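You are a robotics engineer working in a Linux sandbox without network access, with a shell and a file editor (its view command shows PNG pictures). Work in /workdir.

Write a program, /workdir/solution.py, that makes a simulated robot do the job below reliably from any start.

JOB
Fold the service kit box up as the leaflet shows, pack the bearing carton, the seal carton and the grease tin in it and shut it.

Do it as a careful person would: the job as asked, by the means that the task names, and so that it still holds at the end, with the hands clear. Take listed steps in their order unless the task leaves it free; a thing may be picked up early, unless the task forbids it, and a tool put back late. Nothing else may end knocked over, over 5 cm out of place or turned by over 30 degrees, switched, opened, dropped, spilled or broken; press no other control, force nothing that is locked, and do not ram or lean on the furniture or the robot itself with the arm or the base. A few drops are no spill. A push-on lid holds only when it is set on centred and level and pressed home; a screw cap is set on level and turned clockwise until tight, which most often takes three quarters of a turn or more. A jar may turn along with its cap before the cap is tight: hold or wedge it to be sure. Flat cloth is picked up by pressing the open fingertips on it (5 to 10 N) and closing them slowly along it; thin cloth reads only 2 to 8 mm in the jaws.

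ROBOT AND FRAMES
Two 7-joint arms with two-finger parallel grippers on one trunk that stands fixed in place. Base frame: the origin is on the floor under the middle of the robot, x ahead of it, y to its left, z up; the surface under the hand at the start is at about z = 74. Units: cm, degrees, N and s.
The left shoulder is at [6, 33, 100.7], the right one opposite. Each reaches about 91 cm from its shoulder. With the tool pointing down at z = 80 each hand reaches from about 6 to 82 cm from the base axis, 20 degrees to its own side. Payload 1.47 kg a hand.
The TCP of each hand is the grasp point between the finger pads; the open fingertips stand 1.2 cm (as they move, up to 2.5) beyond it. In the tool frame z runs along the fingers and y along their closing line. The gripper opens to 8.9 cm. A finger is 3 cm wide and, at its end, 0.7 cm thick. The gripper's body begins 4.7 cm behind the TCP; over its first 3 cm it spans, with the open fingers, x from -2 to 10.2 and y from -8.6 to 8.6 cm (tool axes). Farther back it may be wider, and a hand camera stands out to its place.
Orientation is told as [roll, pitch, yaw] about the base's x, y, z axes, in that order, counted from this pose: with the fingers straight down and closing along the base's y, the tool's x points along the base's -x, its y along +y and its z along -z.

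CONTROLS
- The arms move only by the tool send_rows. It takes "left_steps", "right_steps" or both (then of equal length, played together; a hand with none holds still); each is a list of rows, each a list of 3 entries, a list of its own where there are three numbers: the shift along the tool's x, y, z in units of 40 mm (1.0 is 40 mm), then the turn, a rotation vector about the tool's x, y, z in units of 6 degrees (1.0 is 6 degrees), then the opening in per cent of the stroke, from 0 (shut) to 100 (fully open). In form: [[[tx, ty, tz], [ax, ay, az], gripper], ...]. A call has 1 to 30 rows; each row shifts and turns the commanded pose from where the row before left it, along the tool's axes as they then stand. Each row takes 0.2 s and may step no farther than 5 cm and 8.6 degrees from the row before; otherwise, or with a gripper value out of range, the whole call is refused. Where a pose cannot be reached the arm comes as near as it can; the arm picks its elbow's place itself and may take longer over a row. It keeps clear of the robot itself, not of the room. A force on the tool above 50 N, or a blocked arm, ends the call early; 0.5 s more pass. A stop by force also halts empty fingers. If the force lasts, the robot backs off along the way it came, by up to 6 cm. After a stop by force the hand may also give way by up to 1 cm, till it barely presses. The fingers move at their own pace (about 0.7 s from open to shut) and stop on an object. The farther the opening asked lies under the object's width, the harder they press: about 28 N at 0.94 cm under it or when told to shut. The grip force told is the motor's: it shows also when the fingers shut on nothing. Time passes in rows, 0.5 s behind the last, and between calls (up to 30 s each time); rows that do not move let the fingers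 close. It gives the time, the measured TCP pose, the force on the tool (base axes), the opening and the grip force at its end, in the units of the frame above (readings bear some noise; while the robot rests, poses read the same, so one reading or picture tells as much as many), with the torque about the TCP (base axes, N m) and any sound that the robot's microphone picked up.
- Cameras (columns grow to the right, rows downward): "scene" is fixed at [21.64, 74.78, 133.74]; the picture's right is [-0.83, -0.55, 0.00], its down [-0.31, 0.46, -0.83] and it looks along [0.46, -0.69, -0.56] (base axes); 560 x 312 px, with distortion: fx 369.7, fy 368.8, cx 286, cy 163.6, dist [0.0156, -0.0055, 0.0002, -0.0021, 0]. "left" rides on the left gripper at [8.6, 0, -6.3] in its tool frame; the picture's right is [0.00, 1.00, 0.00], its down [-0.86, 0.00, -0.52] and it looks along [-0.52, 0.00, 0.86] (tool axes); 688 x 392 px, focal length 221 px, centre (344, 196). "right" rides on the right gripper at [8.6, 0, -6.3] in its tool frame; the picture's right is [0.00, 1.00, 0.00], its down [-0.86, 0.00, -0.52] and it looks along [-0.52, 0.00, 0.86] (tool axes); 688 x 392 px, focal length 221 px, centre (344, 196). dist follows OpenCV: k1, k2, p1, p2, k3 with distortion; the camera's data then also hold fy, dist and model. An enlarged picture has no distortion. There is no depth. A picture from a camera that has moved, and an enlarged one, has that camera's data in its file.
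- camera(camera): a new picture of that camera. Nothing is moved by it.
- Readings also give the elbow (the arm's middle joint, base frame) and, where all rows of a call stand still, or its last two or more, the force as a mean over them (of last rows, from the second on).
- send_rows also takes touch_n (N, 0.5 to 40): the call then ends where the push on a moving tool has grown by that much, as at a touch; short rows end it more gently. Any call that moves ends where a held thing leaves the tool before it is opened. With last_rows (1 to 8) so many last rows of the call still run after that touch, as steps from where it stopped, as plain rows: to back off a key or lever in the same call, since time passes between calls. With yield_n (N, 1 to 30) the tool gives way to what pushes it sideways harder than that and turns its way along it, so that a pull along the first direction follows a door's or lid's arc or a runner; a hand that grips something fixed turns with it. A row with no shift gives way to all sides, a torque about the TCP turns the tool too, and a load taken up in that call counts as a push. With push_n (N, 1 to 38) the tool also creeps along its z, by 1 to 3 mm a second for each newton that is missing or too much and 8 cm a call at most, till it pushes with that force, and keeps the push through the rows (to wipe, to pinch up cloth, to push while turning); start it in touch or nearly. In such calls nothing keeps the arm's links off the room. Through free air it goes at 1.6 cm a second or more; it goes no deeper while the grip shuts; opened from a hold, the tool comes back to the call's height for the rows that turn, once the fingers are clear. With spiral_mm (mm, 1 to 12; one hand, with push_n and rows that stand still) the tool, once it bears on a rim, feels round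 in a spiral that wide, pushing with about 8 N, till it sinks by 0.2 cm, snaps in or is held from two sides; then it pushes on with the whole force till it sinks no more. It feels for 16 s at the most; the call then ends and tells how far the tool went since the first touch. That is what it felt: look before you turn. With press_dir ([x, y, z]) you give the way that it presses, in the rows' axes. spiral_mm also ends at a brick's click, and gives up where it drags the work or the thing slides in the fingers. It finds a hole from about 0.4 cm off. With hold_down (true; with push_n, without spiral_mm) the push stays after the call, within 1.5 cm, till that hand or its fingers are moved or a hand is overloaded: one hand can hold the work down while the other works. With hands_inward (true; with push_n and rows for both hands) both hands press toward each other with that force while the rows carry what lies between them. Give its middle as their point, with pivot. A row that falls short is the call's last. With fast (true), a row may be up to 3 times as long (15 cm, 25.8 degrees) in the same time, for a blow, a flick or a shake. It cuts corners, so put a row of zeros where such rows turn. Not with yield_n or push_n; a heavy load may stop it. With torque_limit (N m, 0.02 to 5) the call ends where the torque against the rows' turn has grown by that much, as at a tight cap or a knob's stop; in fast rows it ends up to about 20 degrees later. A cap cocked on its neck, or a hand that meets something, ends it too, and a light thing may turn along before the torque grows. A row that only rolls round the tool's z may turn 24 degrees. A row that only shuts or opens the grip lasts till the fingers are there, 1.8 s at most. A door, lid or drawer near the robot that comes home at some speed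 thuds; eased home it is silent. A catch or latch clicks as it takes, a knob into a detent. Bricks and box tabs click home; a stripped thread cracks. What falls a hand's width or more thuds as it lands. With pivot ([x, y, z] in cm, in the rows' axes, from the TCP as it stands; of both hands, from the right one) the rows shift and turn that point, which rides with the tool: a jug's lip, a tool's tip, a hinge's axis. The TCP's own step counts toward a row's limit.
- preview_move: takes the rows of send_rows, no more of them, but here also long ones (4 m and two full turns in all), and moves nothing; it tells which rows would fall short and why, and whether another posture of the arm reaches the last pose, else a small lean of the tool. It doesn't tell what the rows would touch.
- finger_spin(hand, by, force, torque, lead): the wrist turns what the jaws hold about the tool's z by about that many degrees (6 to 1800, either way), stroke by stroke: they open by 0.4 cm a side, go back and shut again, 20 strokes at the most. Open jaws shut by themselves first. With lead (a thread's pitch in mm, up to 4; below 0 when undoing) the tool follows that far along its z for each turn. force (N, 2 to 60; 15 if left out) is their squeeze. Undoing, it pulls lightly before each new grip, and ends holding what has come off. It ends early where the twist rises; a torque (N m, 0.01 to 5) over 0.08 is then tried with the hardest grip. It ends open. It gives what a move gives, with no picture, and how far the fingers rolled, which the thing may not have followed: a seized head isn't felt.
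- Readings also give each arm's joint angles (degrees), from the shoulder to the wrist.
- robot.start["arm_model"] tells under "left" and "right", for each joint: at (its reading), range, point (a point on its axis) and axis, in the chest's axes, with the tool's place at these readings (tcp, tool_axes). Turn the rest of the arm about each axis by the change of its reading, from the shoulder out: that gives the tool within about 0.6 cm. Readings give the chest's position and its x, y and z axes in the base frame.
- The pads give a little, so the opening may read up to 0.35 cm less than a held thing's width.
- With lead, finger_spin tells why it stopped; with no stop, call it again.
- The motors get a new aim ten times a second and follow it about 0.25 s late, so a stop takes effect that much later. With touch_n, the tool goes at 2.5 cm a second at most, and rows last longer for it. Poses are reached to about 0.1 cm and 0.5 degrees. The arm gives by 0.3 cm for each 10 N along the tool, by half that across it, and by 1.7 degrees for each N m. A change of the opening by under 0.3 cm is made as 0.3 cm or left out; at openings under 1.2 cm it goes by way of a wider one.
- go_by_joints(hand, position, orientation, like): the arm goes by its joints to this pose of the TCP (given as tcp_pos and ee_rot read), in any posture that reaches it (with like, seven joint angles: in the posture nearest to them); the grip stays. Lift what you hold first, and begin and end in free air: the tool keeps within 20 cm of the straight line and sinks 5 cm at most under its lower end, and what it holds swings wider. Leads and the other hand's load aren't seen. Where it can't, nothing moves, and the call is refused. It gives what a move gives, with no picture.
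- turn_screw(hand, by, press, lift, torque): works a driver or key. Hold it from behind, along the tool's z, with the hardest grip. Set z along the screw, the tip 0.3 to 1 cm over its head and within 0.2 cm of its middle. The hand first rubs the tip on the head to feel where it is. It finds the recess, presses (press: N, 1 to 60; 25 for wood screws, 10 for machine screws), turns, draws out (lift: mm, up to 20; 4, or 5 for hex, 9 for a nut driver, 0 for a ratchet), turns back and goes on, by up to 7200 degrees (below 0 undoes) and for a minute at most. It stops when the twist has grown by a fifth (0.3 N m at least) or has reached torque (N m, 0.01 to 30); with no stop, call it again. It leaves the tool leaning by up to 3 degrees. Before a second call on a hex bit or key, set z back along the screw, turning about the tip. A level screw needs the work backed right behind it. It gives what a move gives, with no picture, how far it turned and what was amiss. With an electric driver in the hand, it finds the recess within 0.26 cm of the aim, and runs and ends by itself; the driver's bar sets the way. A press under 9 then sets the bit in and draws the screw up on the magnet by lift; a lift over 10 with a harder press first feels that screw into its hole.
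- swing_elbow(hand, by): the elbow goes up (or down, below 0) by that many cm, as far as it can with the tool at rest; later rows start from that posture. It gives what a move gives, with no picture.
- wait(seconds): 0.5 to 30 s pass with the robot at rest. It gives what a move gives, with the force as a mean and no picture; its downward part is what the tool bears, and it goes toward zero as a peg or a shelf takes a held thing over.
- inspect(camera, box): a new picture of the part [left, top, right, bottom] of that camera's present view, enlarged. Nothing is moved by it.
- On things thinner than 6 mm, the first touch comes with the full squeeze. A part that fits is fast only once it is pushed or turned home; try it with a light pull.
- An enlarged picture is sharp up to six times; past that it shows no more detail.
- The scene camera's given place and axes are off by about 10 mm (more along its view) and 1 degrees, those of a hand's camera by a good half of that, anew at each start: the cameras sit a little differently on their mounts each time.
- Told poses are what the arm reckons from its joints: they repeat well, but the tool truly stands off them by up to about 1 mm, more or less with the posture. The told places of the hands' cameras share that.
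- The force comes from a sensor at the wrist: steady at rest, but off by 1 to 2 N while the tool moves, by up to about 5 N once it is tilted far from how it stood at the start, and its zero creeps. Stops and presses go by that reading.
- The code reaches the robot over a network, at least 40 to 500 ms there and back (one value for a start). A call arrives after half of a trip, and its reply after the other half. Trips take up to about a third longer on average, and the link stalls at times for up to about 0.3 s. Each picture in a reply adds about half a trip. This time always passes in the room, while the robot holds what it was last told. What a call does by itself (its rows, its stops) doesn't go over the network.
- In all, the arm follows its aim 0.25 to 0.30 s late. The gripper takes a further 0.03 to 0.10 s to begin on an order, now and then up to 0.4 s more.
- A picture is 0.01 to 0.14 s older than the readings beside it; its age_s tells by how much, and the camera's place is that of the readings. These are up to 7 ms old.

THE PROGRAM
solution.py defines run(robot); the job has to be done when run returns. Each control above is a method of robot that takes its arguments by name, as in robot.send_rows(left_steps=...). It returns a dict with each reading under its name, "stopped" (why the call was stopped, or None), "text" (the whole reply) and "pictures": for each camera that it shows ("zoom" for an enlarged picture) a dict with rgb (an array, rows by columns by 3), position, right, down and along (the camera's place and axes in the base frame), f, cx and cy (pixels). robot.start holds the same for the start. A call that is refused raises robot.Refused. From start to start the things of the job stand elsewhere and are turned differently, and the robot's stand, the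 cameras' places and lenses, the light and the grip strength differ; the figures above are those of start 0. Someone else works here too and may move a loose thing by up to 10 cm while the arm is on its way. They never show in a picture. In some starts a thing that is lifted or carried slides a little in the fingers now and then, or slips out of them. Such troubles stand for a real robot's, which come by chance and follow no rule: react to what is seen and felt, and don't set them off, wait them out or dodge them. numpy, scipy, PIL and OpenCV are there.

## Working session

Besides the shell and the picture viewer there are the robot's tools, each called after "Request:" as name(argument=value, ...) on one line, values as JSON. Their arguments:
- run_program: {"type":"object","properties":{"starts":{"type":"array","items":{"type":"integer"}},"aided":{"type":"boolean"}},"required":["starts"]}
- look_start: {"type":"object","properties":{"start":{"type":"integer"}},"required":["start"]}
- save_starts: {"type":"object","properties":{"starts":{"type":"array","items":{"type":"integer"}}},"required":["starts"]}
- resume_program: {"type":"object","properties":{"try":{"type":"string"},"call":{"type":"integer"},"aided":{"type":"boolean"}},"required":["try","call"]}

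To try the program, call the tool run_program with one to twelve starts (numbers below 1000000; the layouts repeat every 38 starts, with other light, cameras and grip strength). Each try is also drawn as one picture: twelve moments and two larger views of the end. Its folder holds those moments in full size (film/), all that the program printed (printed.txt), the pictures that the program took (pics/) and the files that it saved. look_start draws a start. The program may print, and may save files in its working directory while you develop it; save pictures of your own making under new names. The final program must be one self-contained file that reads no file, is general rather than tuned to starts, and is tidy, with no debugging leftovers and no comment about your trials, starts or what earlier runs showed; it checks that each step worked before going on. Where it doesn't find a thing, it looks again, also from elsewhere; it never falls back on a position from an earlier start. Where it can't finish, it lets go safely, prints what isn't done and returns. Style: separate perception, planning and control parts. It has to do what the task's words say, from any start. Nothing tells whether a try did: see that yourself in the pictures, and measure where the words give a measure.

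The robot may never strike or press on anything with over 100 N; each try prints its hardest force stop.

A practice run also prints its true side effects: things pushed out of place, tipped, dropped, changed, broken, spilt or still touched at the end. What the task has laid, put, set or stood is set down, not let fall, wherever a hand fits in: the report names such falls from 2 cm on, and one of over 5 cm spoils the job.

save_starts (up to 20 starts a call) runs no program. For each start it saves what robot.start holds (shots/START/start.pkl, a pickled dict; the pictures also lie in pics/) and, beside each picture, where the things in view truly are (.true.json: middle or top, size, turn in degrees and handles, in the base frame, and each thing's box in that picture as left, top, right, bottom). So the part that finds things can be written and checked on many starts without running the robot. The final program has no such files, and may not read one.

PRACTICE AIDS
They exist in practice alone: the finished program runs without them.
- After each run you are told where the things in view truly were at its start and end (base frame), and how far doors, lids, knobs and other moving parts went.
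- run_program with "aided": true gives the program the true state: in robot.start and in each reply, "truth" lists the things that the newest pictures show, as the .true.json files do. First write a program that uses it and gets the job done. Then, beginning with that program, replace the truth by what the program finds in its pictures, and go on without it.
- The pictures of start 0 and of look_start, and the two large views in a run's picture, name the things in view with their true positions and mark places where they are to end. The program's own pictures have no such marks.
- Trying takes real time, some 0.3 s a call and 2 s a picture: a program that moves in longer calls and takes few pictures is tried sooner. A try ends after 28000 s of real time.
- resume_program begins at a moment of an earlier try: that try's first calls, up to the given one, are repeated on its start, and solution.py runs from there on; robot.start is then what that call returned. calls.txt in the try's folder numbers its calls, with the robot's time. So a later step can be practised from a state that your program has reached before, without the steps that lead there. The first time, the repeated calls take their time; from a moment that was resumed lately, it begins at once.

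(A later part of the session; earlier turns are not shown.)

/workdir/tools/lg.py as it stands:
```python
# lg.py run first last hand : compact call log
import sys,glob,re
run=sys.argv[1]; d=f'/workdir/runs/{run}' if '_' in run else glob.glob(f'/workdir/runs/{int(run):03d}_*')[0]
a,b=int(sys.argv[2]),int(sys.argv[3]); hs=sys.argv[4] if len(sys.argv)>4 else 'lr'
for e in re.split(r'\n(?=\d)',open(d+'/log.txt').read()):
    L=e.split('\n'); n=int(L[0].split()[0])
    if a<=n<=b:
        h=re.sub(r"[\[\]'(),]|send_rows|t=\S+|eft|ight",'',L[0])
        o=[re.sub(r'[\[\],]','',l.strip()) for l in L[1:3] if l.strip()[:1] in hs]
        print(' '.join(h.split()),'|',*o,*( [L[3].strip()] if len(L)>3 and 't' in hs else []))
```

```bash
cd /workdir && tail -22 runs/067_start37/dev.txt | cut -c1-200; python3 tools/lg.py 067_start37 606 634 lrt | cut -c1-330
```

```text
  look@507  (440, 13) [ 0.01 -0.15 -0.14] BW=18/18 FL=50/45
  look@511  (289, 38) [ 0.09  0.25 -0.3 ] FL=50/45
seat_front@521 3.9 | fS=89 nS=90 fFE=90 nFE=90 fBE=81 nBE=82 FW=89 WT=89 IW=90 BW=18 fW=100 nW=102 FL=45 
== pack the cartons and the tin @524 t=1017.1
transfer@541 b -2  |  
  look@547  (390, 24) [ 0.01 -0.    0.08] FL=50/45
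transfer@564 s -2  |  
  look@570  (387, 24) [-0.02  0.02  0.11] FL=50/45
transfer@581 g -2  |  
  look@586  (391, 23) [0.02 0.   0.11] FL=51/45
== shut the lid @586 t=1150.7
  look@589  (351, 50) [ 0.09 -0.07 -0.01] FL=51/45
shutting the lid: the flap does not go in
  look@636 BAD (264, 193) [-0.13  0.51  0.  ] BW=18/89 LID=0/92 FL=51/88
  look@638 BAD (265, 187) [-0.13  0.51  0.  ] BW=18/89 LID=0/92 FL=51/88
  look@642  (469, 37) [ 0.04 -0.09  0.  ] BW=88/89 LID=89/92 FL=51/88
  look@647  (391, 97) [ 0.09 -0.06 -0.17] BW=80/89 LID=97/92 FL=51/88
shut_lid@668  | fS=90 nS=90 fFE=90 nFE=90 fBE=89 nBE=89 FW=89 WT=89 IW=90 BW=87 LID=96 fW=100 nW=101 FL=84 
press_lid_home@672 3.61 | fS=90 nS=90 fFE=90 nFE=90 fBE=89 nBE=89 FW=89 WT=89 IW=90 BW=87 LID=96 fW=100 nW=101 FL=84 
  look@679  (349, 51) [ 0.03 -0.09 -0.03] BW=85/87 LID=99/96
The box is folded, packed and shut.
end fS=90 nS=90 fFE=90 nFE=90 fBE=89 nBE=89 FW=89 WT=89 IW=90 BW=87 LID=96 fW=100 nW=101 FL=84 cpu 54
606 r 3 | l p=53.81 13.09 80.63 r=-0.2 0.5 -91.7 F=1.2 5.2 0.5 w=0.0 j=18 22 6 116 -4 42 114 r p=53.54 0.07 81.64 r=0.4 24.5 -92.1 F=-6.1 -7.1 16.3 w=0.0 j=16 26 15 115 29 30 -83 [53.54  4.51 -2.07] fS=89 nS=90 fFE=90 nFE=90 fBE=90 nBE=90 FW=89 WT=89 IW=90 BW=91 LID=78 fW=100 nW=102 FL=101
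607 r 3 | l p=53.78 12.9 80.79 r=-0.2 0.4 -91.8 F=-0.3 3.2 0.3 w=0.0 j=18 22 6 116 -4 42 114 r p=53.51 -0.16 81.71 r=0.4 24.7 -92.1 F=0.2 -2.2 3.5 w=0.0 j=16 26 15 115 29 30 -83 [53.56  4.52 -2.31] fS=89 nS=90 fFE=90 nFE=90 fBE=89 nBE=89 FW=89 WT=89 IW=90 BW=88 LID=80 fW=100 nW=102 FL=101
608 l 3 | l p=53.85 12.67 80.81 r=-0.2 0.4 -91.8 F=0.1 4.6 0.7 w=0.0 j=18 22 6 116 -4 42 114 r p=53.52 -0.22 81.73 r=0.4 24.6 -92.1 F=-0.4 -3.0 4.0 w=0.0 j=16 26 15 115 29 30 -83 [53.56  4.46 -2.18] fS=89 nS=90 fFE=90 nFE=90 fBE=89 nBE=89 FW=89 WT=89 IW=90 BW=85 LID=83 fW=100 nW=102 FL=102
609 r 3 | l p=53.85 12.69 80.73 r=-0.2 0.4 -91.7 F=1.2 4.5 0.4 w=0.0 j=18 22 6 116 -4 42 114 r p=53.52 -0.18 81.69 r=0.4 24.6 -92.1 F=-2.7 -4.7 8.4 w=0.0 j=16 26 15 115 29 30 -83 [53.56  4.46 -2.18] fS=89 nS=90 fFE=90 nFE=90 fBE=89 nBE=89 FW=89 WT=89 IW=90 BW=86 LID=82 fW=100 nW=102 FL=102
610 r 3 | l p=53.85 12.77 80.7 r=-0.2 0.5 -91.6 F=1.1 5.5 0.5 w=0.0 j=18 22 6 116 -4 42 114 r p=53.54 -0.09 81.67 r=0.5 24.5 -92.1 F=-3.8 -5.8 11.8 w=0.0 j=16 26 15 115 29 30 -83 [53.56  4.46 -2.18] fS=89 nS=90 fFE=90 nFE=90 fBE=89 nBE=89 FW=89 WT=89 IW=90 BW=87 LID=82 fW=100 nW=102 FL=101
611 r 3 | l p=53.86 12.86 80.66 r=-0.2 0.5 -91.6 F=1.8 6.4 0.4 w=0.0 j=18 22 6 116 -4 42 114 r p=53.53 -0.0 81.66 r=0.5 24.5 -92.1 F=-5.3 -6.9 15.1 w=0.0 j=16 26 15 115 29 30 -83 [53.56  4.46 -2.18] fS=89 nS=90 fFE=90 nFE=90 fBE=89 nBE=89 FW=89 WT=89 IW=90 BW=88 LID=81 fW=100 nW=102 FL=101
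612 r 3 | l p=53.86 12.94 80.62 r=-0.2 0.6 -91.5 F=2.5 7.1 0.4 w=0.0 j=18 22 5 116 -4 42 114 r p=53.55 0.05 81.64 r=0.4 24.5 -92.1 F=-7.4 -7.6 18.9 w=0.0 j=16 26 15 114 29 30 -83 [53.56  4.46 -2.18] fS=89 nS=90 fFE=90 nFE=90 fBE=89 nBE=89 FW=89 WT=89 IW=90 BW=89 LID=80 fW=100 nW=102 FL=101
613 r 3 | l p=53.87 12.66 80.79 r=-0.1 0.4 -91.7 F=0.8 4.4 0.2 w=0.0 j=18 22 6 116 -4 42 114 r p=53.53 -0.18 81.71 r=0.4 24.6 -92.1 F=-0.4 -3.2 4.2 w=0.0 j=16 26 15 115 29 30 -83 [53.59  4.47 -2.42] fS=89 nS=90 fFE=90 nFE=90 fBE=89 nBE=89 FW=89 WT=89 IW=90 BW=85 LID=83 fW=100 nW=102 FL=102
614 l 3 | l p=53.87 12.57 80.83 r=-0.1 0.4 -91.6 F=0.9 6.6 0.5 w=0.0 j=18 22 6 116 -4 42 114 r p=53.52 -0.21 81.73 r=0.4 24.6 -92.1 F=-0.9 -3.5 4.5 w=0.0 j=16 26 15 115 29 30 -83 [53.56  4.38 -1.98] fS=89 nS=90 fFE=90 nFE=90 fBE=89 nBE=89 FW=89 WT=89 IW=90 BW=85 LID=83 fW=100 nW=102 FL=102
615 r 3 | l p=53.86 12.54 80.76 r=-0.1 0.4 -91.6 F=1.5 7.0 0.4 w=0.0 j=18 22 6 116 -4 42 114 r p=53.53 -0.2 81.7 r=0.4 24.5 -92.2 F=-2.7 -5.6 8.3 w=0.0 j=16 26 15 115 29 30 -83 [53.59  4.36 -2.15] fS=89 nS=90 fFE=90 nFE=90 fBE=89 nBE=89 FW=89 WT=89 IW=90 BW=85 LID=83 fW=100 nW=102 FL=102
616 r 3 | l p=53.86 12.55 80.72 r=-0.1 0.5 -91.6 F=2.1 6.9 0.3 w=0.0 j=18 22 6 116 -4 42 114 r p=53.53 -0.19 81.68 r=0.4 24.5 -92.2 F=-4.2 -6.6 12.2 w=0.0 j=16 26 15 115 29 30 -83 [53.59  4.36 -2.15] fS=89 nS=90 fFE=90 nFE=90 fBE=89 nBE=89 FW=89 WT=89 IW=90 BW=85 LID=83 fW=100 nW=102 FL=102
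617 r 3 | l p=53.87 12.65 80.64 r=-0.1 0.5 -91.5 F=2.6 8.0 0.2 w=0.0 j=18 22 6 116 -4 42 114 r p=53.57 -0.1 81.68 r=0.4 24.4 -92.2 F=-6.0 -8.1 16.2 w=0.0 j=16 26 15 115 29 30 -83 [53.61  4.36 -2.16] fS=89 nS=90 fFE=90 nFE=90 fBE=89 nBE=89 FW=89 WT=89 IW=90 BW=87 LID=82 fW=100 nW=102 FL=101
618 r 3 | l p=53.85 12.47 80.8 r=-0.1 0.4 -91.7 F=0.6 6.0 0.2 w=0.0 j=18 22 6 116 -4 42 114 r p=53.53 -0.26 81.76 r=0.4 24.6 -92.1 F=-0.7 -3.5 4.5 w=0.0 j=16 26 16 115 29 30 -83 [53.59  4.29 -1.54] fS=89 nS=90 fFE=90 nFE=90 fBE=89 nBE=89 FW=89 WT=89 IW=90 BW=85 LID=83 fW=100 nW=102 FL=102
619 l 3 | l p=53.9 12.28 80.81 r=-0.1 0.5 -91.6 F=0.5 7.8 0.4 w=0.0 j=18 22 6 116 -4 42 114 r p=53.55 -0.29 81.79 r=0.4 24.6 -92.2 F=-1.3 -4.2 5.4 w=0.0 j=16 26 16 115 29 30 -83 [53.64  4.19 -1.51] fS=89 nS=90 fFE=90 nFE=90 fBE=89 nBE=89 FW=89 WT=89 IW=90 BW=85 LID=83 fW=100 nW=102 FL=102
620 r 3 | l p=53.9 12.27 80.79 r=-0.1 0.4 -91.6 F=1.0 7.6 0.4 w=0.0 j=18 23 6 116 -4 42 114 r p=53.55 -0.28 81.77 r=0.4 24.5 -92.2 F=-2.7 -5.8 8.5 w=0.0 j=16 26 15 115 29 30 -83 [53.64  4.13 -1.38] fS=89 nS=90 fFE=90 nFE=90 fBE=89 nBE=89 FW=89 WT=89 IW=90 BW=85 LID=83 fW=100 nW=102 FL=102
621 r 3 | l p=53.9 12.32 80.71 r=-0.1 0.5 -91.6 F=1.9 7.9 0.2 w=0.0 j=18 23 6 116 -4 42 115 r p=53.56 -0.25 81.74 r=0.4 24.4 -92.2 F=-4.3 -8.2 12.6 w=0.0 j=16 26 15 115 29 30 -83 [53.64  4.13 -1.38] fS=89 nS=90 fFE=90 nFE=90 fBE=89 nBE=89 FW=89 WT=89 IW=90 BW=86 LID=83 fW=100 nW=102 FL=102
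622 r 3 | l p=53.93 12.37 80.65 r=-0.1 0.5 -91.5 F=2.4 8.4 0.3 w=0.0 j=18 23 6 116 -4 42 115 r p=53.58 -0.19 81.71 r=0.5 24.4 -92.2 F=-5.9 -8.8 15.8 w=0.0 j=16 26 15 115 29 30 -83 [53.64  4.16 -1.44] fS=89 nS=90 fFE=90 nFE=90 fBE=89 nBE=89 FW=89 WT=89 IW=90 BW=86 LID=82 fW=100 nW=102 FL=101
623 r 3 | l p=53.91 12.45 80.6 r=-0.2 0.6 -91.4 F=3.1 9.1 0.4 w=0.0 j=18 23 5 116 -4 42 115 r p=53.59 -0.13 81.68 r=0.5 24.4 -92.2 F=-7.4 -9.6 20.6 w=0.0 j=16 26 15 115 29 30 -82 [53.64  4.16 -1.44] fS=89 nS=90 fFE=90 nFE=90 fBE=89 nBE=89 FW=89 WT=89 IW=90 BW=87 LID=82 fW=100 nW=102 FL=101
624 r 3 | l p=53.88 12.18 80.8 r=-0.1 0.4 -91.7 F=1.1 6.5 0.3 w=0.0 j=18 23 6 116 -4 42 115 r p=53.53 -0.25 81.8 r=0.5 24.6 -92.1 F=-0.4 -3.8 4.6 w=0.0 j=15 26 16 115 29 30 -83 [53.64  4.07 -1.24] fS=89 nS=90 fFE=90 nFE=90 fBE=89 nBE=89 FW=89 WT=89 IW=90 BW=85 LID=83 fW=100 nW=102 FL=102
625 l 3 | l p=53.84 11.99 80.81 r=-0.1 0.5 -91.6 F=0.8 7.9 0.5 w=0.0 j=18 23 6 115 -4 42 115 r p=53.53 -0.3 81.83 r=0.4 24.5 -92.2 F=-1.1 -4.5 5.4 w=0.0 j=15 26 16 115 29 30 -83 [53.59  3.93 -0.66] fS=89 nS=90 fFE=90 nFE=90 fBE=89 nBE=89 FW=89 WT=89 IW=90 BW=85 LID=83 fW=100 nW=102 FL=102
626 r 3 | l p=53.84 12.0 80.76 r=-0.1 0.5 -91.6 F=1.9 7.6 0.5 w=0.0 j=18 23 6 115 -4 42 115 r p=53.53 -0.28 81.79 r=0.4 24.5 -92.2 F=-3.9 -6.5 10.4 w=0.0 j=16 26 16 115 29 30 -83 [53.61  3.93 -0.66] fS=89 nS=90 fFE=90 nFE=90 fBE=89 nBE=89 FW=89 WT=89 IW=90 BW=85 LID=83 fW=100 nW=102 FL=102
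627 r 3 | l p=53.84 12.05 80.69 r=-0.1 0.5 -91.5 F=2.6 7.8 0.3 w=0.0 j=18 23 6 115 -4 42 115 r p=53.54 -0.25 81.77 r=0.4 24.4 -92.2 F=-5.1 -8.1 13.8 w=0.0 j=16 26 15 115 29 30 -83 [53.61  3.93 -0.66] fS=89 nS=90 fFE=90 nFE=90 fBE=89 nBE=89 FW=89 WT=89 IW=90 BW=86 LID=83 fW=100 nW=102 FL=102
628 r 3 | l p=53.86 12.15 80.64 r=-0.2 0.6 -91.4 F=3.1 8.9 0.2 w=0.0 j=18 23 6 115 -4 42 115 r p=53.58 -0.16 81.74 r=0.4 24.4 -92.2 F=-8.0 -9.3 17.9 w=0.0 j=16 26 15 115 28 30 -82 [53.61  3.93 -0.66] fS=89 nS=90 fFE=90 nFE=90 fBE=89 nBE=89 FW=89 WT=89 IW=90 BW=87 LID=82 fW=100 nW=102 FL=101
629 l 5 | l p=53.94 15.75 90.8 r=0.0 -0.1 -92.0 F=0.8 0.4 0.3 w=0.0 j=15 11 5 114 -1 56 109 r p=53.36 0.25 80.89 r=0.2 24.8 -92.0 F=-0.9 0.1 0.4 w=0.0 j=16 27 16 115 29 29 -83 [53.64  3.84 -2.  ] fS=89 nS=89 fFE=90 nFE=90 fBE=89 nBE=89 FW=89 WT=89 IW=90 BW=89 LID=92 fW=100 nW=102 FL=88
630 r 6 | l p=53.96 15.74 90.83 r=0.0 0.0 -92.0 F=0.8 0.5 0.6 w=0.0 j=15 11 5 114 -1 56 109 r p=53.32 -0.55 94.72 r=0.2 24.8 -92.1 F=-1.3 0.1 0.1 w=0.0 j=14 13 15 110 25 47 -75 [53.64  3.84 -2.  ] fS=89 nS=89 fFE=90 nFE=90 fBE=89 nBE=89 FW=89 WT=89 IW=90 BW=89 LID=92 fW=100 nW=102 FL=88
631 l 2 | l p=53.96 15.74 90.83 r=0.0 0.0 -92.0 F=0.8 0.7 0.5 w=8.88 j=15 11 5 114 -1 56 109 r p=53.33 -0.48 94.72 r=0.2 24.8 -92.0 F=-1.1 0.2 0.5 w=0.0 j=14 13 15 110 25 47 -75 [53.64  3.84 -2.  ] fS=89 nS=89 fFE=90 nFE=90 fBE=89 nBE=89 FW=89 WT=89 IW=90 BW=89 LID=92 fW=100 nW=102 FL=88
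632 go_by_joints l 0 | l p=53.52 24.24 93.98 r=-0.1 0.1 -90.0 F=0.6 0.5 0.6 w=8.88 j=9 4 1 117 0 59 100 r p=53.33 -0.51 94.72 r=0.2 24.8 -92.0 F=-1.0 -0.3 0.2 w=0.0 j=14 13 15 110 25 47 -75 [53.64  3.84 -2.  ] fS=89 nS=89 fFE=90 nFE=90 fBE=89 nBE=89 FW=89 WT=89 IW=90 BW=89 LID=92 fW=100 nW=102 FL=88
633 r 2 | l p=53.52 24.26 93.98 r=-0.1 0.1 -90.0 F=0.7 0.4 0.6 w=8.88 j=9 4 1 117 0 59 100 r p=53.33 -0.51 94.72 r=0.2 24.8 -92.0 F=-1.0 -0.2 0.4 w=8.88 j=14 13 15 110 25 47 -75 [53.64  3.84 -2.  ] fS=89 nS=89 fFE=90 nFE=90 fBE=89 nBE=89 FW=89 WT=89 IW=90 BW=89 LID=92 fW=100 nW=102 FL=88
634 go_by_joints r 0 | l p=53.54 24.16 93.98 r=-0.1 0.1 -90.0 F=0.6 0.3 0.5 w=8.88 j=9 4 1 116 0 59 101 r p=53.52 -27.65 93.97 r=-0.1 -0.3 90.0 F=-0.9 0.2 0.3 w=8.88 j=14 3 -8 118 1 59 96 [53.64  3.84 -2.  ] fS=89 nS=89 fFE=90 nFE=90 fBE=89 nBE=89 FW=89 WT=89 IW=90 BW=89 LID=92 fW=100 nW=102 FL=88
```

```bash
cd /workdir && tail -12 runs/067_start15/dev.txt | cut -c1-200; grep -n "shut the lid" runs/067_start15/dev.txt; cat tools/lg.py
```

```text
transfer@552 g 1  |  
  look@557  (393, 8) [ 0.01 -0.   -0.26] IW=90/85
== shut the lid @557 t=1148.0
  look@560  (362, 8) [ 0.02  0.06 -0.25] IW=90/85
shutting the lid: the flap does not go in
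  look@605  (260, 17) [ 0.05  0.2  -0.15] IW=90/85 BW=46/37 LID=26/35 fW=106/101 FL=48/58
  look@609  (219, 19) [-0.05  0.12 -0.68] IW=90/85 BW=45/37 LID=26/35 fW=106/101 FL=48/58
shut_lid@632  | fS=90 nS=90 fFE=90 nFE=90 fBE=89 nBE=89 FW=89 WT=94 IW=85 BW=87 LID=96 fW=101 nW=98 FL=87 
press_lid_home@636 3.53 | fS=90 nS=90 fFE=90 nFE=90 fBE=89 nBE=89 FW=89 WT=94 IW=85 BW=87 LID=96 fW=101 nW=98 FL=84 
  look@643  (317, 15) [ 0.01  0.14 -0.34] IW=90/85 BW=84/87 LID=97/96 fW=106/101
The box is folded, packed and shut.
end fS=90 nS=90 fFE=90 nFE=90 fBE=89 nBE=89 FW=89 WT=94 IW=85 BW=87 LID=96 fW=101 nW=98 FL=84 cpu 48
81:== shut the lid @557 t=1148.0
# lg.py run first last hand : compact call log
import sys,glob,re
run=sys.argv[1]; d=f'/workdir/runs/{run}' if '_' in run else glob.glob(f'/workdir/runs/{int(run):03d}_*')[0]
a,b=int(sys.argv[2]),int(sys.argv[3]); hs=sys.argv[4] if len(sys.argv)>4 else 'lr'
for e in re.split(r'\n(?=\d)',open(d+'/log.txt').read()):
    L=e.split('\n'); n=int(L[0].split()[0])
    if a<=n<=b:
        h=re.sub(r"[\[\]'(),]|send_rows|t=\S+|eft|ight",'',L[0])
        o=[re.sub(r'[\[\],]','',l.strip()) for l in L[1:3] if l.strip()[:1] in hs]
        print(' '.join(h.split()),'|',*o,*( [L[3].strip()] if len(L)>3 and 't' in hs else []))
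```

```bash
cd /workdir && python3 tools/lg.py 067_start37 590 606 lrt | sed 's/j=[-0-9 ]*//g; s/fS=.*FW=/FW=/; s/w=0.0//g'| cut -c1-260; echo; python3 tools/lg.py 067_start15 564 600 lrt | sed 's/j=[-0-9 ]*//g; s/fS=.*FW=/FW=/; s/w=0.0//g'| cut -c1-260; for r in runs/06[4-7]_*; do a=$(grep -o "shut the lid @[0-9]*" $r/dev.txt | cut -d@ -f2); b=$(grep -o "shut_lid@[0-9]*" $r/dev.txt | head -1| cut -d@ -f2); [ -n "$b" ] && echo -n "${r#runs/}:$((b-a)) "; done
```

```text
590 l 4 | l p=53.84 14.23 80.86 r=-0.1 -16.6 -91.8 F=0.4 0.1 0.6  r p=53.4 -27.53 93.91 r=0.0 -0.1 90.0 F=-0.7 0.0 0.1 w=8.84 [53.42  4.42 -1.98] FW=89 WT=89 IW=90 BW=18 fW=100 nW=102 FL=45
591 l 5 touch_n 3.0 stopped in row 4 l hand: the force on the tool changed by as much | l p=53.82 14.25 80.09 r=-0.1 -16.6 -91.9 F=0.4 0.3 1.1  r p=53.4 -27.52 93.91 r=0.0 -0.1 90.0 F=-0.9 0.1 0.3 w=8.84 [53.42  4.42 -1.98] FW=89 WT=89 IW=90 BW=18 fW=100 nW=10
592 l 4 | l p=53.84 14.24 80.03 r=0.1 -16.9 -92.0 F=0.9 -0.6 20.8  r p=53.38 -27.53 93.92 r=0.0 -0.1 90.0 F=-0.8 0.0 0.3 w=8.84 [53.42  4.42 -1.98] FW=89 WT=89 IW=90 BW=18 fW=100 nW=102 FL=45
593 l 2 push_n np.float6420.111621536463442 | l p=53.84 14.24 80.03 r=0.1 -16.9 -92.0 F=1.0 -0.5 21.0  r p=53.38 -27.53 93.92 r=0.0 -0.1 90.0 F=-1.0 -0.1 0.2 w=8.84 [53.42  4.42 -1.98] FW=89 WT=89 IW=90 BW=18 fW=100 nW=102 FL=45
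594 r 2 | l p=53.84 14.24 80.03 r=0.1 -16.9 -92.0 F=0.9 -0.5 20.9  r p=53.38 -27.51 93.89 r=-0.1 -0.1 90.0 F=-0.6 -0.1 0.1  [53.42  4.42 -1.98] FW=89 WT=89 IW=90 BW=18 fW=100 nW=102 FL=45
595 go_by_joints r 0 | l p=53.84 14.24 80.03 r=0.1 -16.9 -92.0 F=1.1 -0.9 20.1  r p=52.25 -30.72 86.0 r=0.1 55.2 -91.7 F=-0.9 0.1 0.5  [53.42  4.42 -1.98] FW=89 WT=89 IW=90 BW=18 fW=100 nW=102 FL=45
596 r 30 | l p=53.84 14.25 80.03 r=0.1 -16.9 -92.0 F=0.7 0.0 21.6  r p=53.12 -6.79 85.13 r=0.0 55.2 -91.9 F=-1.6 -1.4 0.6  [53.42  4.42 -1.98] FW=89 WT=89 IW=90 BW=85 LID=8 fW=100 nW=102 FL=45
597 r 21 | l p=53.85 14.26 80.03 r=0.1 -16.8 -92.0 F=1.8 -0.6 20.0  r p=53.32 -0.46 82.9 r=0.2 25.0 -92.0 F=-0.9 -1.4 1.8  [53.42  4.42 -1.98] FW=89 WT=89 IW=90 BW=91 LID=60 fW=100 nW=102 FL=45
598 l 10 | l p=53.76 14.31 80.7 r=-0.1 -16.6 -91.9 F=0.9 0.3 0.2  r p=53.3 -0.47 82.88 r=0.2 24.9 -92.0 F=-1.4 -0.5 1.8  [53.42  4.42 -1.98] FW=89 WT=89 IW=90 BW=91 LID=60 fW=100 nW=102 FL=45
599 l 2 | l p=53.95 17.74 80.68 r=-0.1 -16.6 -91.9 F=0.8 0.1 0.5  r p=53.31 -0.49 82.88 r=0.2 24.9 -92.0 F=-1.6 -1.1 1.9  [53.42  4.42 -1.98] FW=89 WT=89 IW=90 BW=91 LID=60 fW=100 nW=102 FL=45
600 l 3 | l p=54.0 16.26 80.86 r=0.0 0.2 -91.9 F=0.6 0.4 0.6  r p=53.31 -0.48 82.88 r=0.2 24.9 -92.0 F=-1.2 -0.7 1.8  [53.42  4.42 -1.98] FW=89 WT=89 IW=90 BW=91 LID=60 fW=100 nW=102 FL=45
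601 r 6 | l p=53.99 16.24 80.87 r=0.0 0.2 -91.9 F=0.8 0.3 0.6  r p=53.4 -0.06 81.78 r=0.3 24.8 -92.0 F=-1.0 -1.3 3.6  [53.44  4.44 -1.82] FW=89 WT=89 IW=90 BW=91 LID=76 fW=100 nW=102 FL=45
602 l 14 | l p=53.84 12.99 80.75 r=-0.1 0.4 -91.7 F=1.1 4.5 0.3  r p=53.43 -0.17 82.05 r=0.3 24.6 -92.1 F=-3.7 -4.4 8.4  [53.48  4.44 -1.98] FW=89 WT=89 IW=90 BW=90 LID=71 fW=100 nW=102 FL=98
603 r 3 | l p=53.83 12.99 80.71 r=-0.1 0.4 -91.7 F=1.6 4.5 0.4  r p=53.44 -0.11 82.03 r=0.2 24.5 -92.1 F=-6.2 -5.7 12.8  [53.48  4.44 -1.98] FW=89 WT=89 IW=90 BW=91 LID=71 fW=100 nW=102 FL=99
604 r 3 | l p=53.79 12.97 80.7 r=-0.2 0.4 -91.7 F=1.1 4.1 0.4  r p=53.5 0.02 81.77 r=0.4 24.6 -92.1 F=-4.2 -5.1 11.5  [53.5   4.46 -1.82] FW=89 WT=89 IW=90 BW=91 LID=75 fW=100 nW=102 FL=103
605 r 3 | l p=53.79 13.04 80.67 r=-0.2 0.5 -91.7 F=1.1 4.6 0.5  r p=53.5 0.05 81.7 r=0.4 24.5 -92.1 F=-5.2 -6.4 14.1  [53.54  4.51 -2.07] FW=89 WT=89 IW=90 BW=91 LID=77 fW=100 nW=102 FL=102
606 r 3 | l p=53.81 13.09 80.63 r=-0.2 0.5 -91.7 F=1.2 5.2 0.5  r p=53.54 0.07 81.64 r=0.4 24.5 -92.1 F=-6.1 -7.1 16.3  [53.54  4.51 -2.07] FW=89 WT=89 IW=90 BW=91 LID=78 fW=100 nW=102 FL=101

564 r 2 push_n np.float6419.805226206076078 | l p=43.7 26.61 94.03 r=0.1 0.0 -90.0 F=0.0 0.1 -0.6 w=8.89 r p=44.01 -15.14 80.09 r=0.1 -16.7 91.0 F=-1.2 -0.3 22.8  [43.72 -5.36  1.49] FW=89 WT=94 IW=85 BW=20 fW=102 nW=102 FL=46
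565 l 2 | l p=43.72 26.67 94.07 r=0.1 0.0 -90.0 F=-0.2 -0.1 -0.4  r p=44.01 -15.14 80.09 r=0.1 -16.7 91.0 F=-1.2 -0.3 22.8  [43.72 -5.36  1.49] FW=89 WT=94 IW=85 BW=20 fW=102 nW=102 FL=46
566 go_by_joints l 0 | l p=43.05 29.7 86.52 r=0.0 54.9 90.9 F=-0.4 1.1 1.2  r p=44.02 -15.14 80.09 r=0.1 -16.7 91.0 F=-1.3 -0.5 23.1  [43.72 -5.36  1.49] FW=89 WT=94 IW=85 BW=20 fW=102 nW=102 FL=46
567 l 30 | l p=43.49 5.76 85.22 r=0.1 55.0 90.9 F=-0.5 1.7 1.9  r p=44.01 -15.13 80.09 r=0.1 -16.6 90.9 F=-1.0 -1.8 23.3  [43.72 -5.36  1.49] FW=90 WT=94 IW=85 BW=85 LID=8 fW=102 nW=102 FL=46
568 l 21 | l p=43.65 -0.5 82.91 r=-0.3 25.2 90.9 F=-0.5 1.1 2.1  r p=44.02 -15.13 80.09 r=0.1 -16.6 90.9 F=-0.5 -1.3 22.6  [43.72 -5.36  1.49] FW=90 WT=94 IW=85 BW=91 LID=60 fW=102 nW=102 FL=46
569 r 10 | l p=43.65 -0.5 82.91 r=-0.2 25.2 90.9 F=-1.2 1.1 1.8  r p=43.98 -15.1 80.7 r=0.2 -16.7 90.8 F=0.7 0.0 -0.1  [43.72 -5.36  1.49] FW=89 WT=94 IW=85 BW=91 LID=60 fW=102 nW=102 FL=46
570 r 2 | l p=43.66 -0.49 82.91 r=-0.2 25.2 90.9 F=-1.0 1.4 1.7  r p=44.02 -18.6 80.7 r=0.2 -16.8 90.9 F=0.7 0.2 0.3  [43.72 -5.36  1.49] FW=89 WT=94 IW=85 BW=91 LID=60 fW=102 nW=102 FL=46
571 r 3 | l p=43.68 -0.49 82.9 r=-0.2 25.2 90.9 F=-0.3 0.9 1.5  r p=43.95 -17.35 80.9 r=-0.3 0.0 91.2 F=0.6 -0.4 -0.3  [43.72 -5.36  1.49] FW=89 WT=94 IW=85 BW=91 LID=60 fW=102 nW=102 FL=46
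572 l 6 | l p=43.71 -0.9 81.92 r=-0.3 25.1 90.9 F=0.1 2.2 3.4  r p=43.92 -17.34 80.89 r=-0.3 -0.1 91.2 F=0.7 -0.2 -0.2  [43.72 -5.36  1.49] FW=89 WT=94 IW=85 BW=91 LID=73 fW=102 nW=102 FL=46
573 r 14 | l p=43.69 -0.81 82.16 r=-0.3 24.9 90.9 F=-3.2 5.6 10.5  r p=43.87 -14.03 80.79 r=-0.1 0.1 91.1 F=2.1 -4.2 0.0  [43.72 -5.36  1.49] FW=89 WT=94 IW=85 BW=91 LID=68 fW=102 nW=102 FL=93
574 l 3 | l p=43.69 -0.84 82.1 r=-0.3 24.9 90.9 F=-4.4 6.6 13.1  r p=43.78 -14.04 80.72 r=-0.1 0.1 91.2 F=1.1 -4.3 0.2  [43.74 -5.36  1.34] FW=89 WT=94 IW=85 BW=91 LID=69 fW=102 nW=102 FL=95
575 l 3 | l p=43.71 -0.98 81.76 r=-0.3 25.0 90.9 F=-3.2 5.6 10.9  r p=43.74 -14.01 80.71 r=0.0 0.2 91.2 F=0.5 -3.7 0.0  [43.76 -5.36  1.34] FW=89 WT=94 IW=85 BW=91 LID=75 fW=102 nW=102 FL=99
576 l 3 | l p=43.75 -1.03 81.73 r=-0.3 24.9 90.9 F=-4.9 7.6 15.5  r p=43.77 -14.03 80.68 r=-0.1 0.3 91.1 F=1.5 -3.6 0.2  [43.78 -5.4   1.49] FW=89 WT=94 IW=85 BW=91 LID=75 fW=102 nW=102 FL=99
577 l 3 | l p=43.77 -1.04 81.73 r=-0.5 24.9 90.8 F=-5.3 8.1 18.7  r p=43.79 -14.04 80.65 r=-0.1 0.3 91.1 F=2.2 -3.7 0.1  [43.78 -5.4   1.49] FW=89 WT=94 IW=85 BW=91 LID=75 fW=102 nW=102 FL=99
578 l 3 | l p=43.76 -0.89 81.78 r=-0.4 25.1 90.9 F=1.1 2.6 3.8  r p=43.79 -13.91 80.83 r=-0.1 0.1 91.3 F=0.0 -2.8 -0.1  [43.78 -5.4   1.49] FW=89 WT=94 IW=85 BW=89 LID=76 fW=102 nW=102 FL=99
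579 r 3 | l p=43.76 -0.85 81.78 r=-0.4 25.0 90.9 F=0.8 3.4 4.1  r p=43.78 -13.65 80.81 r=-0.1 0.2 91.2 F=0.0 -3.4 0.0  [43.78 -5.4   1.49] FW=89 WT=94 IW=85 BW=88 LID=77 fW=102 nW=102 FL=103
580 l 3 | l p=43.76 -0.97 81.78 r=-0.4 25.0 90.9 F=-1.5 5.3 8.6  r p=43.79 -13.71 80.73 r=-0.1 0.2 91.2 F=0.6 -4.1 -0.1  [43.78 -5.4   1.49] FW=89 WT=94 IW=85 BW=90 LID=76 fW=102 nW=102 FL=104
581 l 3 | l p=43.77 -1.01 81.77 r=-0.5 25.0 90.9 F=-2.6 5.8 12.3  r p=43.79 -13.75 80.7 r=-0.1 0.2 91.1 F=1.0 -4.8 -0.1  [43.78 -5.4   1.49] FW=89 WT=94 IW=85 BW=90 LID=75 fW=102 nW=102 FL=104
582 l 3 | l p=43.77 -1.06 81.74 r=-0.5 24.9 90.9 F=-4.3 7.6 16.6  r p=43.8 -13.78 80.66 r=-0.1 0.2 91.1 F=1.6 -5.1 0.0  [43.78 -5.4   1.49] FW=89 WT=94 IW=85 BW=91 LID=75 fW=102 nW=102 FL=104
583 l 3 | l p=43.77 -0.89 81.81 r=-0.4 25.0 90.9 F=1.0 3.2 3.7  r p=43.81 -13.63 80.81 r=-0.1 0.1 91.2 F=0.2 -3.1 0.0  [43.78 -5.4   1.49] FW=89 WT=94 IW=85 BW=88 LID=77 fW=102 nW=102 FL=104
584 r 3 | l p=43.78 -0.79 81.8 r=-0.3 24.9 91.0 F=0.2 5.1 4.7  r p=43.8 -13.48 80.76 r=-0.1 0.1 91.2 F=-0.5 -5.3 0.2  [43.78 -5.4   1.49] FW=89 WT=94 IW=85 BW=86 LID=79 fW=102 nW=102 FL=104
585 l 3 | l p=43.78 -0.83 81.77 r=-0.3 24.9 91.0 F=-2.1 6.5 9.2  r p=43.8 -13.48 80.7 r=-0.1 0.1 91.2 F=0.3 -5.4 0.0  [43.78 -5.4   1.49] FW=89 WT=94 IW=85 BW=86 LID=80 fW=102 nW=102 FL=104
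586 l 3 | l p=43.78 -0.9 81.76 r=-0.4 24.8 91.0 F=-3.8 7.9 13.5  r p=43.82 -13.55 80.67 r=0.0 0.2 91.1 F=1.0 -6.5 -0.1  [43.8  -5.4   1.34] FW=89 WT=94 IW=85 BW=87 LID=79 fW=102 nW=102 FL=104
587 l 3 | l p=43.8 -0.99 81.73 r=-0.4 24.8 91.0 F=-5.4 9.1 17.5  r p=43.83 -13.63 80.65 r=0.0 0.2 91.0 F=1.6 -7.9 -0.1  [43.8  -5.4   1.34] FW=89 WT=94 IW=85 BW=88 LID=78 fW=102 nW=102 FL=104
588 l 3 | l p=43.75 -0.82 81.83 r=-0.4 25.0 90.9 F=0.1 4.6 5.0  r p=43.82 -13.41 80.78 r=0.0 0.1 91.2 F=0.2 -4.6 0.1  [43.8  -5.4   1.34] FW=89 WT=94 IW=85 BW=85 LID=80 fW=102 nW=102 FL=104
589 r 3 | l p=43.75 -0.77 81.83 r=-0.3 24.9 91.0 F=-0.2 5.6 5.7  r p=43.81 -13.34 80.82 r=-0.1 0.1 91.0 F=0.5 -8.5 0.6  [43.84 -5.41  1.39] FW=89 WT=94 IW=85 BW=85 LID=80 fW=102 nW=102 FL=105
590 l 3 | l p=43.76 -0.77 81.81 r=-0.3 24.8 91.0 F=-2.1 7.3 9.5  r p=43.82 -13.33 80.8 r=-0.1 0.1 91.0 F=1.0 -8.1 0.0  [43.84 -5.38  1.32] FW=89 WT=94 IW=85 BW=85 LID=80 fW=101 nW=102 FL=105
591 l 3 | l p=43.76 -0.8 81.79 r=-0.3 24.7 91.1 F=-3.6 10.0 14.1  r p=43.84 -13.35 80.73 r=-0.1 0.1 90.9 F=1.8 -8.5 0.1  [43.84 -5.38  1.32] FW=89 WT=94 IW=85 BW=85 LID=80 fW=101 nW=102 FL=105
592 l 3 | l p=43.8 -0.84 81.75 r=-0.4 24.7 91.1 F=-6.2 11.2 19.8  r p=43.85 -13.44 80.67 r=-0.1 0.2 90.9 F=2.7 -9.1 0.0  [43.84 -5.41  1.39] FW=89 WT=94 IW=85 BW=86 LID=80 fW=101 nW=102 FL=104
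593 l 3 | l p=43.81 -0.74 81.82 r=-0.3 24.9 91.0 F=-1.0 6.5 7.0  r p=43.84 -13.32 80.8 r=-0.1 0.1 91.0 F=1.2 -8.1 0.4  [43.84 -5.38  1.32] FW=89 WT=94 IW=85 BW=85 LID=80 fW=101 nW=102 FL=105
594 r 3 | l p=43.81 -0.74 81.87 r=-0.4 24.8 91.1 F=-0.2 6.7 6.5  r p=43.9 -13.16 80.81 r=-0.1 0.0 90.9 F=0.7 -10.2 1.0  [43.86 -5.28  1.3 ] FW=89 WT=94 IW=85 BW=85 LID=80 fW=101 nW=102 FL=105
595 l 3 | l p=43.8 -0.74 81.86 r=-0.4 24.8 91.0 F=-1.2 7.9 9.7  r p=43.9 -13.14 80.79 r=-0.1 0.1 90.9 F=1.3 -10.4 0.1  [43.86 -5.25  1.23] FW=89 WT=94 IW=85 BW=85 LID=80 fW=101 nW=102 FL=105
596 l 3 | l p=43.81 -0.75 81.83 r=-0.4 24.7 91.1 F=-4.5 11.0 15.8  r p=43.91 -13.16 80.71 r=-0.1 0.1 90.8 F=2.2 -10.4 0.1  [43.86 -5.25  1.23] FW=89 WT=94 IW=85 BW=85 LID=80 fW=101 nW=102 FL=105
597 l 3 | l p=43.82 -0.76 81.81 r=-0.4 24.6 91.1 F=-6.0 11.9 20.3  r p=43.91 -13.18 80.66 r=-0.1 0.1 90.8 F=3.0 -10.5 0.1  [43.86 -5.25  1.23] FW=89 WT=94 IW=85 BW=85 LID=81 fW=101 nW=102 FL=105
598 l 6 | l p=43.64 -0.45 94.77 r=-0.3 25.1 90.9 F=-0.4 0.6 0.6  r p=43.87 -12.62 80.89 r=-0.2 0.0 91.2 F=0.5 -0.1 -0.1  [43.82 -4.04  1.92] FW=89 WT=94 IW=85 BW=85 LID=53 fW=101 nW=101 FL=62
599 r 5 | l p=43.65 -0.46 94.78 r=-0.2 25.2 90.9 F=-0.2 0.6 0.5  r p=43.94 -16.84 90.82 r=-0.3 -0.1 91.2 F=0.5 -0.1 -0.4  [43.78 -3.74  2.15] FW=89 WT=94 IW=85 BW=58 LID=53 fW=101 nW=101 FL=62
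600 l 2 | l p=43.68 -0.48 94.77 r=-0.1 24.9 90.9 F=-0.2 0.7 0.3 w=8.89 r p=43.95 -16.83 90.86 r=-0.3 -0.1 91.3 F=0.4 0.0 -0.2  [43.78 -3.74  2.15] FW=89 WT=94 IW=85 BW=54 LID=49 fW=101 nW=101 FL=62
064_start1:26 064_start18:28 064_start19:28 064_start28:28 064_start30:28 064_start36:28 064_start53:27 065_start11:28 065_start12:28 065_start13:28 065_start14:27 065_start2:29 065_start20:28 065_start3:28 065_start5:26 065_start6:26 065_start7:27 065_start8:29 067_start15:75 067_start17:26 067_start21:28 067_start25:28 067_start27:27 067_start31:28 067_start32:32 067_start34:28 067_start35:32 067_start37:82 067_start4:34 
```

```bash
cd /workdir && for s in 4 32 17 21; do a=$(grep -o "shut the lid @[0-9]*" runs/067_start$s/dev.txt | cut -d@ -f2); b=$(grep -o "shut_lid@[0-9]*" runs/067_start$s/dev.txt | head -1| cut -d@ -f2); echo $s; python3 tools/lg.py 067_start$s $((a+15)) $((b-3)) lrt | sed 's/j=[-0-9 ]*//g; s/fS=.*BW=/BW=/; s/w=0.0//g; s/r=[-0-9. ]*//g'| cut -c1-260; done
```

```text
4
621 r 6 | l p=55.69 18.98 80.81 F=-1.2 -0.2 1.2  r p=55.7 2.44 81.93 F=-1.4 -0.9 3.1  [55.66  7.14 -0.33] BW=91 LID=71 fW=100 nW=101 FL=42
622 l 14 | l p=55.69 15.75 80.66 F=-0.1 4.3 1.3  r p=55.76 2.3 82.21 F=-4.3 -4.7 8.5  [55.66  7.14 -0.33] BW=90 LID=66 fW=100 nW=101 FL=90
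623 r 3 | l p=55.7 15.76 80.63 F=0.4 4.4 1.3  r p=55.75 2.38 82.2 F=-4.8 -6.1 11.2  [55.68  7.16 -0.17] BW=91 LID=66 fW=100 nW=101 FL=92
624 r 3 | l p=55.62 15.75 80.6 F=-0.5 4.3 1.3  r p=55.81 2.42 82.13 F=-5.5 -6.5 14.4  [55.72  7.16 -0.33] BW=91 LID=67 fW=100 nW=101 FL=94
625 r 3 | l p=55.6 15.68 80.59 F=-0.9 3.6 1.3  r p=55.83 2.55 81.82 F=-2.5 -4.5 10.9  [55.72  7.18 -0.33] BW=91 LID=73 fW=100 nW=101 FL=100
626 r 3 | l p=55.59 15.68 80.59 F=-1.0 3.5 1.2  r p=55.85 2.64 81.56 F=-3.5 -4.8 11.9  [55.74  7.18 -0.17] BW=91 LID=78 fW=100 nW=101 FL=102
627 r 3 | l p=55.58 15.74 80.59 F=-0.8 4.3 1.3  r p=55.86 2.65 81.49 F=-5.4 -6.1 15.8  [55.74  7.18 -0.17] BW=91 LID=79 fW=100 nW=101 FL=101
628 r 3 | l p=55.61 15.79 80.59 F=-0.9 4.9 1.3  r p=55.87 2.68 81.41 F=-5.3 -6.3 18.6  [55.74  7.18 -0.17] BW=91 LID=80 fW=100 nW=101 FL=99
629 r 3 | l p=55.67 15.43 80.74 F=-1.2 -0.1 1.0  r p=55.64 2.49 81.64 F=0.2 0.2 -0.4  [55.76  6.76  0.4 ] BW=86 LID=85 fW=100 nW=101 FL=88
630 l 3 | l p=55.62 15.21 80.8 F=-0.8 1.0 2.0  r p=55.66 2.5 81.66 F=0.1 0.3 -0.2  [55.76  6.62  0.73] BW=86 LID=84 fW=100 nW=101 FL=88
631 r 3 | l p=55.61 15.21 80.78 F=-0.5 1.0 1.6  r p=55.68 2.52 81.63 F=-0.7 -1.4 2.9  [55.76  6.59  0.8 ] BW=86 LID=84 fW=100 nW=101 FL=88
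632 r 3 | l p=55.59 15.21 80.71 F=-1.1 1.1 0.6  r p=55.76 2.57 81.55 F=-1.9 -2.6 6.2  [55.76  6.65  0.66] BW=86 LID=85 fW=100 nW=101 FL=88
633 r 3 | l p=55.6 15.17 80.76 F=-1.0 -0.1 0.8  r p=55.78 2.69 81.18 F=-0.1 -1.4 4.0  [55.76  6.65  0.66] BW=86 LID=90 fW=100 nW=101 FL=88
634 l 5 | l p=55.61 18.46 86.82 F=-1.1 -0.3 0.7  r p=55.78 2.69 81.17 F=0.1 -0.8 3.4  [55.82  6.52 -0.66] BW=86 LID=90 fW=100 nW=101 FL=88
635 r 3 | l p=55.62 18.46 86.8 F=-1.1 -0.3 1.0  r p=55.79 2.71 81.15 F=-1.3 -1.6 4.7  [55.82  6.52 -0.66] BW=86 LID=90 fW=100 nW=101 FL=88
636 r 3 | l p=55.63 18.46 86.8 F=-1.1 -0.3 1.0  r p=55.78 2.76 80.83 F=-0.7 -1.4 2.9  [55.82  6.54 -0.83] BW=87 LID=94 fW=100 nW=101 FL=88
637 r 3 | l p=55.62 18.46 86.8 F=-1.0 -0.4 0.8  r p=55.8 2.82 80.7 F=-1.7 -1.9 5.6  [55.82  6.54 -0.83] BW=88 LID=95 fW=100 nW=101 FL=88
32
595 l 6 | l p=50.48 -0.79 81.84 F=-1.3 0.8 3.0  r p=51.05 -17.23 80.87 F=0.0 -0.1 0.8  [50.78 -5.3   2.81] BW=91 LID=73 fW=100 nW=101 FL=41
596 r 14 | l p=50.49 -0.65 82.15 F=-3.9 4.7 8.8  r p=50.92 -13.94 80.74 F=0.7 -4.7 0.8  [50.78 -5.3   2.81] BW=90 LID=68 fW=100 nW=101 FL=93
597 l 3 | l p=50.5 -0.69 82.13 F=-5.7 6.7 12.5  r p=50.93 -13.95 80.7 F=1.3 -4.8 0.9  [50.78 -5.3   2.81] BW=91 LID=67 fW=100 nW=101 FL=93
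598 l 3 | l p=50.58 -0.78 82.06 F=-4.9 6.2 13.5  r p=50.87 -13.95 80.65 F=0.4 -4.5 1.0  [50.87 -5.35  3.06] BW=91 LID=69 fW=100 nW=101 FL=97
599 l 3 | l p=50.6 -0.94 81.59 F=-3.6 4.0 11.1  r p=50.88 -13.89 80.73 F=0.6 -4.1 0.7  [50.87 -5.35  3.06] BW=91 LID=77 fW=100 nW=101 FL=101
600 l 3 | l p=50.62 -0.96 81.52 F=-5.2 5.1 14.0  r p=50.86 -13.94 80.7 F=0.5 -4.7 1.0  [50.87 -5.35  3.06] BW=91 LID=78 fW=100 nW=101 FL=100
601 l 3 | l p=50.65 -1.0 81.41 F=-6.6 5.9 16.9  r p=50.84 -14.05 80.65 F=0.6 -5.9 0.7  [50.87 -5.35  3.06] BW=91 LID=80 fW=100 nW=101 FL=98
602 l 3 | l p=50.45 -0.9 81.61 F=-0.4 -0.7 -0.3  r p=50.87 -13.67 80.86 F=-0.1 -0.4 0.8  [50.89 -5.    2.43] BW=86 LID=85 fW=100 nW=101 FL=88
603 r 3 | l p=50.46 -0.89 81.63 F=-0.5 -0.5 0.0  r p=50.95 -13.46 80.91 F=0.2 -1.6 1.2  [50.89 -4.86  2.09] BW=86 LID=85 fW=100 nW=101 FL=88
604 l 3 | l p=50.47 -0.92 81.61 F=-2.0 1.4 3.3  r p=50.94 -13.45 80.89 F=0.7 -1.7 1.3  [50.89 -4.86  2.09] BW=86 LID=85 fW=100 nW=101 FL=88
605 l 3 | l p=50.5 -0.99 81.38 F=-1.1 0.7 3.1  r p=50.92 -13.41 80.88 F=0.0 -0.1 0.8  [50.89 -4.86  2.09] BW=86 LID=88 fW=100 nW=101 FL=88
606 r 5 | l p=50.52 -1.03 81.36 F=-1.2 1.1 3.8  r p=51.05 -16.67 86.94 F=0.3 0.1 1.0  [50.96 -4.82  3.14] BW=86 LID=88 fW=100 nW=101 FL=88
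607 l 3 | l p=50.54 -1.1 81.08 F=-0.3 0.4 3.8  r p=51.06 -16.67 86.89 F=0.1 0.1 0.7  [50.96 -4.82  3.14] BW=86 LID=91 fW=100 nW=100 FL=87
608 l 3 | l p=50.53 -1.14 80.86 F=-0.7 0.9 4.0  r p=51.06 -16.67 86.89 F=0.1 0.2 0.8  [50.96 -4.82  3.14] BW=87 LID=94 fW=100 nW=100 FL=86
609 l 3 | l p=50.53 -1.2 80.73 F=-1.5 0.2 5.6  r p=51.06 -16.67 86.89 F=0.1 -0.1 0.7  [50.96 -4.82  3.14] BW=88 LID=94 fW=100 nW=100 FL=86
17
631 l 6 | l p=54.09 -0.7 81.82 F=-0.1 0.8 3.9  r p=53.85 -17.11 80.94 F=0.6 -0.2 -0.4  [53.92 -5.18 -0.66] BW=91 LID=74 fW=100 nW=101 FL=46
632 r 14 | l p=54.13 -0.56 82.09 F=-2.6 4.1 8.4  r p=53.91 -13.9 80.85 F=0.6 -4.6 -0.6  [53.94 -5.18 -0.5 ] BW=90 LID=71 fW=100 nW=101 FL=92
633 l 3 | l p=54.14 -0.64 82.05 F=-3.7 5.2 11.2  r p=53.91 -13.92 80.82 F=1.4 -4.6 -0.2  [53.96 -5.2  -0.5 ] BW=91 LID=70 fW=100 nW=101 FL=93
634 l 3 | l p=54.21 -0.71 81.93 F=-3.8 5.4 13.3  r p=53.83 -13.91 80.77 F=0.5 -4.2 -0.4  [53.98 -5.22 -0.66] BW=91 LID=72 fW=100 nW=101 FL=96
635 l 3 | l p=54.22 -0.83 81.56 F=-2.0 3.3 11.2  r p=53.82 -13.86 80.79 F=-0.3 -4.2 0.0  [53.98 -5.22 -0.66] BW=91 LID=78 fW=100 nW=101 FL=98
636 l 3 | l p=54.22 -0.88 81.39 F=-3.1 4.7 13.5  r p=53.82 -13.94 80.75 F=-0.2 -4.8 -0.2  [53.98 -5.22 -0.66] BW=91 LID=81 fW=100 nW=101 FL=96
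637 r 5 | l p=54.24 -0.9 80.93 F=1.2 1.5 4.6  r p=53.86 -16.65 86.77 F=0.3 -0.3 -0.5  [54.02 -5.22 -0.66] BW=90 LID=90 fW=100 nW=101 FL=90
638 l 3 | l p=54.19 -0.92 80.93 F=1.4 1.1 3.7  r p=53.86 -16.67 86.78 F=0.0 -0.1 -0.7  [54.02 -5.24 -0.83] BW=89 LID=90 fW=100 nW=101 FL=89
639 l 3 | l p=54.19 -0.93 80.81 F=0.7 1.2 4.8  r p=53.86 -16.67 86.78 F=0.3 -0.5 -0.6  [54.02 -5.24 -0.83] BW=89 LID=93 fW=100 nW=101 FL=89
21
627 l 6 | l p=56.82 -0.64 81.86 F=0.9 2.0 3.0  r p=57.73 -17.13 80.82 F=-0.5 -0.2 -0.3  [56.86 -5.12  3.14] BW=91 LID=74 fW=100 nW=102 FL=44
628 r 14 | l p=56.81 -0.54 82.11 F=-2.0 4.9 7.7  r p=57.47 -13.91 80.68 F=0.7 -4.5 -0.1  [56.86 -5.12  3.14] BW=90 LID=69 fW=100 nW=102 FL=91
629 l 3 | l p=56.82 -0.58 82.09 F=-4.4 6.2 11.9  r p=57.46 -13.91 80.66 F=1.5 -4.6 -0.2  [56.86 -5.12  3.14] BW=91 LID=69 fW=100 nW=102 FL=92
630 l 3 | l p=56.85 -0.62 82.06 F=-4.2 7.1 14.1  r p=57.42 -13.89 80.59 F=0.3 -4.5 0.0  [56.88 -5.12  2.99] BW=91 LID=70 fW=100 nW=102 FL=94
631 l 3 | l p=56.89 -0.74 81.6 F=-2.1 4.4 10.0  r p=57.37 -13.81 80.61 F=-0.5 -3.9 -0.1  [56.9  -5.14  3.14] BW=91 LID=78 fW=100 nW=102 FL=99
632 l 3 | l p=56.89 -0.79 81.49 F=-2.7 4.8 11.4  r p=57.38 -13.83 80.6 F=-0.4 -4.1 -0.2  [56.9  -5.14  3.14] BW=91 LID=80 fW=100 nW=102 FL=98
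633 l 3 | l p=56.9 -0.83 81.35 F=-3.6 5.5 13.5  r p=57.35 -13.88 80.55 F=-0.3 -4.9 -0.1  [56.9  -5.14  3.14] BW=91 LID=82 fW=100 nW=102 FL=96
634 r 5 | l p=56.87 -0.92 80.77 F=0.4 2.6 5.3  r p=57.56 -16.56 86.77 F=-0.7 -0.3 -0.3  [56.96 -5.18  3.14] BW=90 LID=92 fW=100 nW=102 FL=96
635 l 3 | l p=56.73 -0.98 80.79 F=0.8 0.4 0.1  r p=57.58 -16.56 86.76 F=-0.9 -0.3 -0.3  [56.96 -5.18  3.14] BW=88 LID=94 fW=100 nW=102 FL=96
636 l 3 | l p=56.78 -0.97 80.78 F=-0.5 1.2 2.8  r p=57.57 -16.55 86.77 F=-0.9 -0.4 -0.3  [56.96 -5.18  3.14] BW=88 LID=94 fW=100 nW=102 FL=96
637 l 3 | l p=56.79 -0.99 80.77 F=-2.7 2.6 7.8  r p=57.56 -16.56 86.78 F=-0.7 -0.3 -0.4  [56.96 -5.2   3.15] BW=88 LID=95 fW=100 nW=102 FL=96
```

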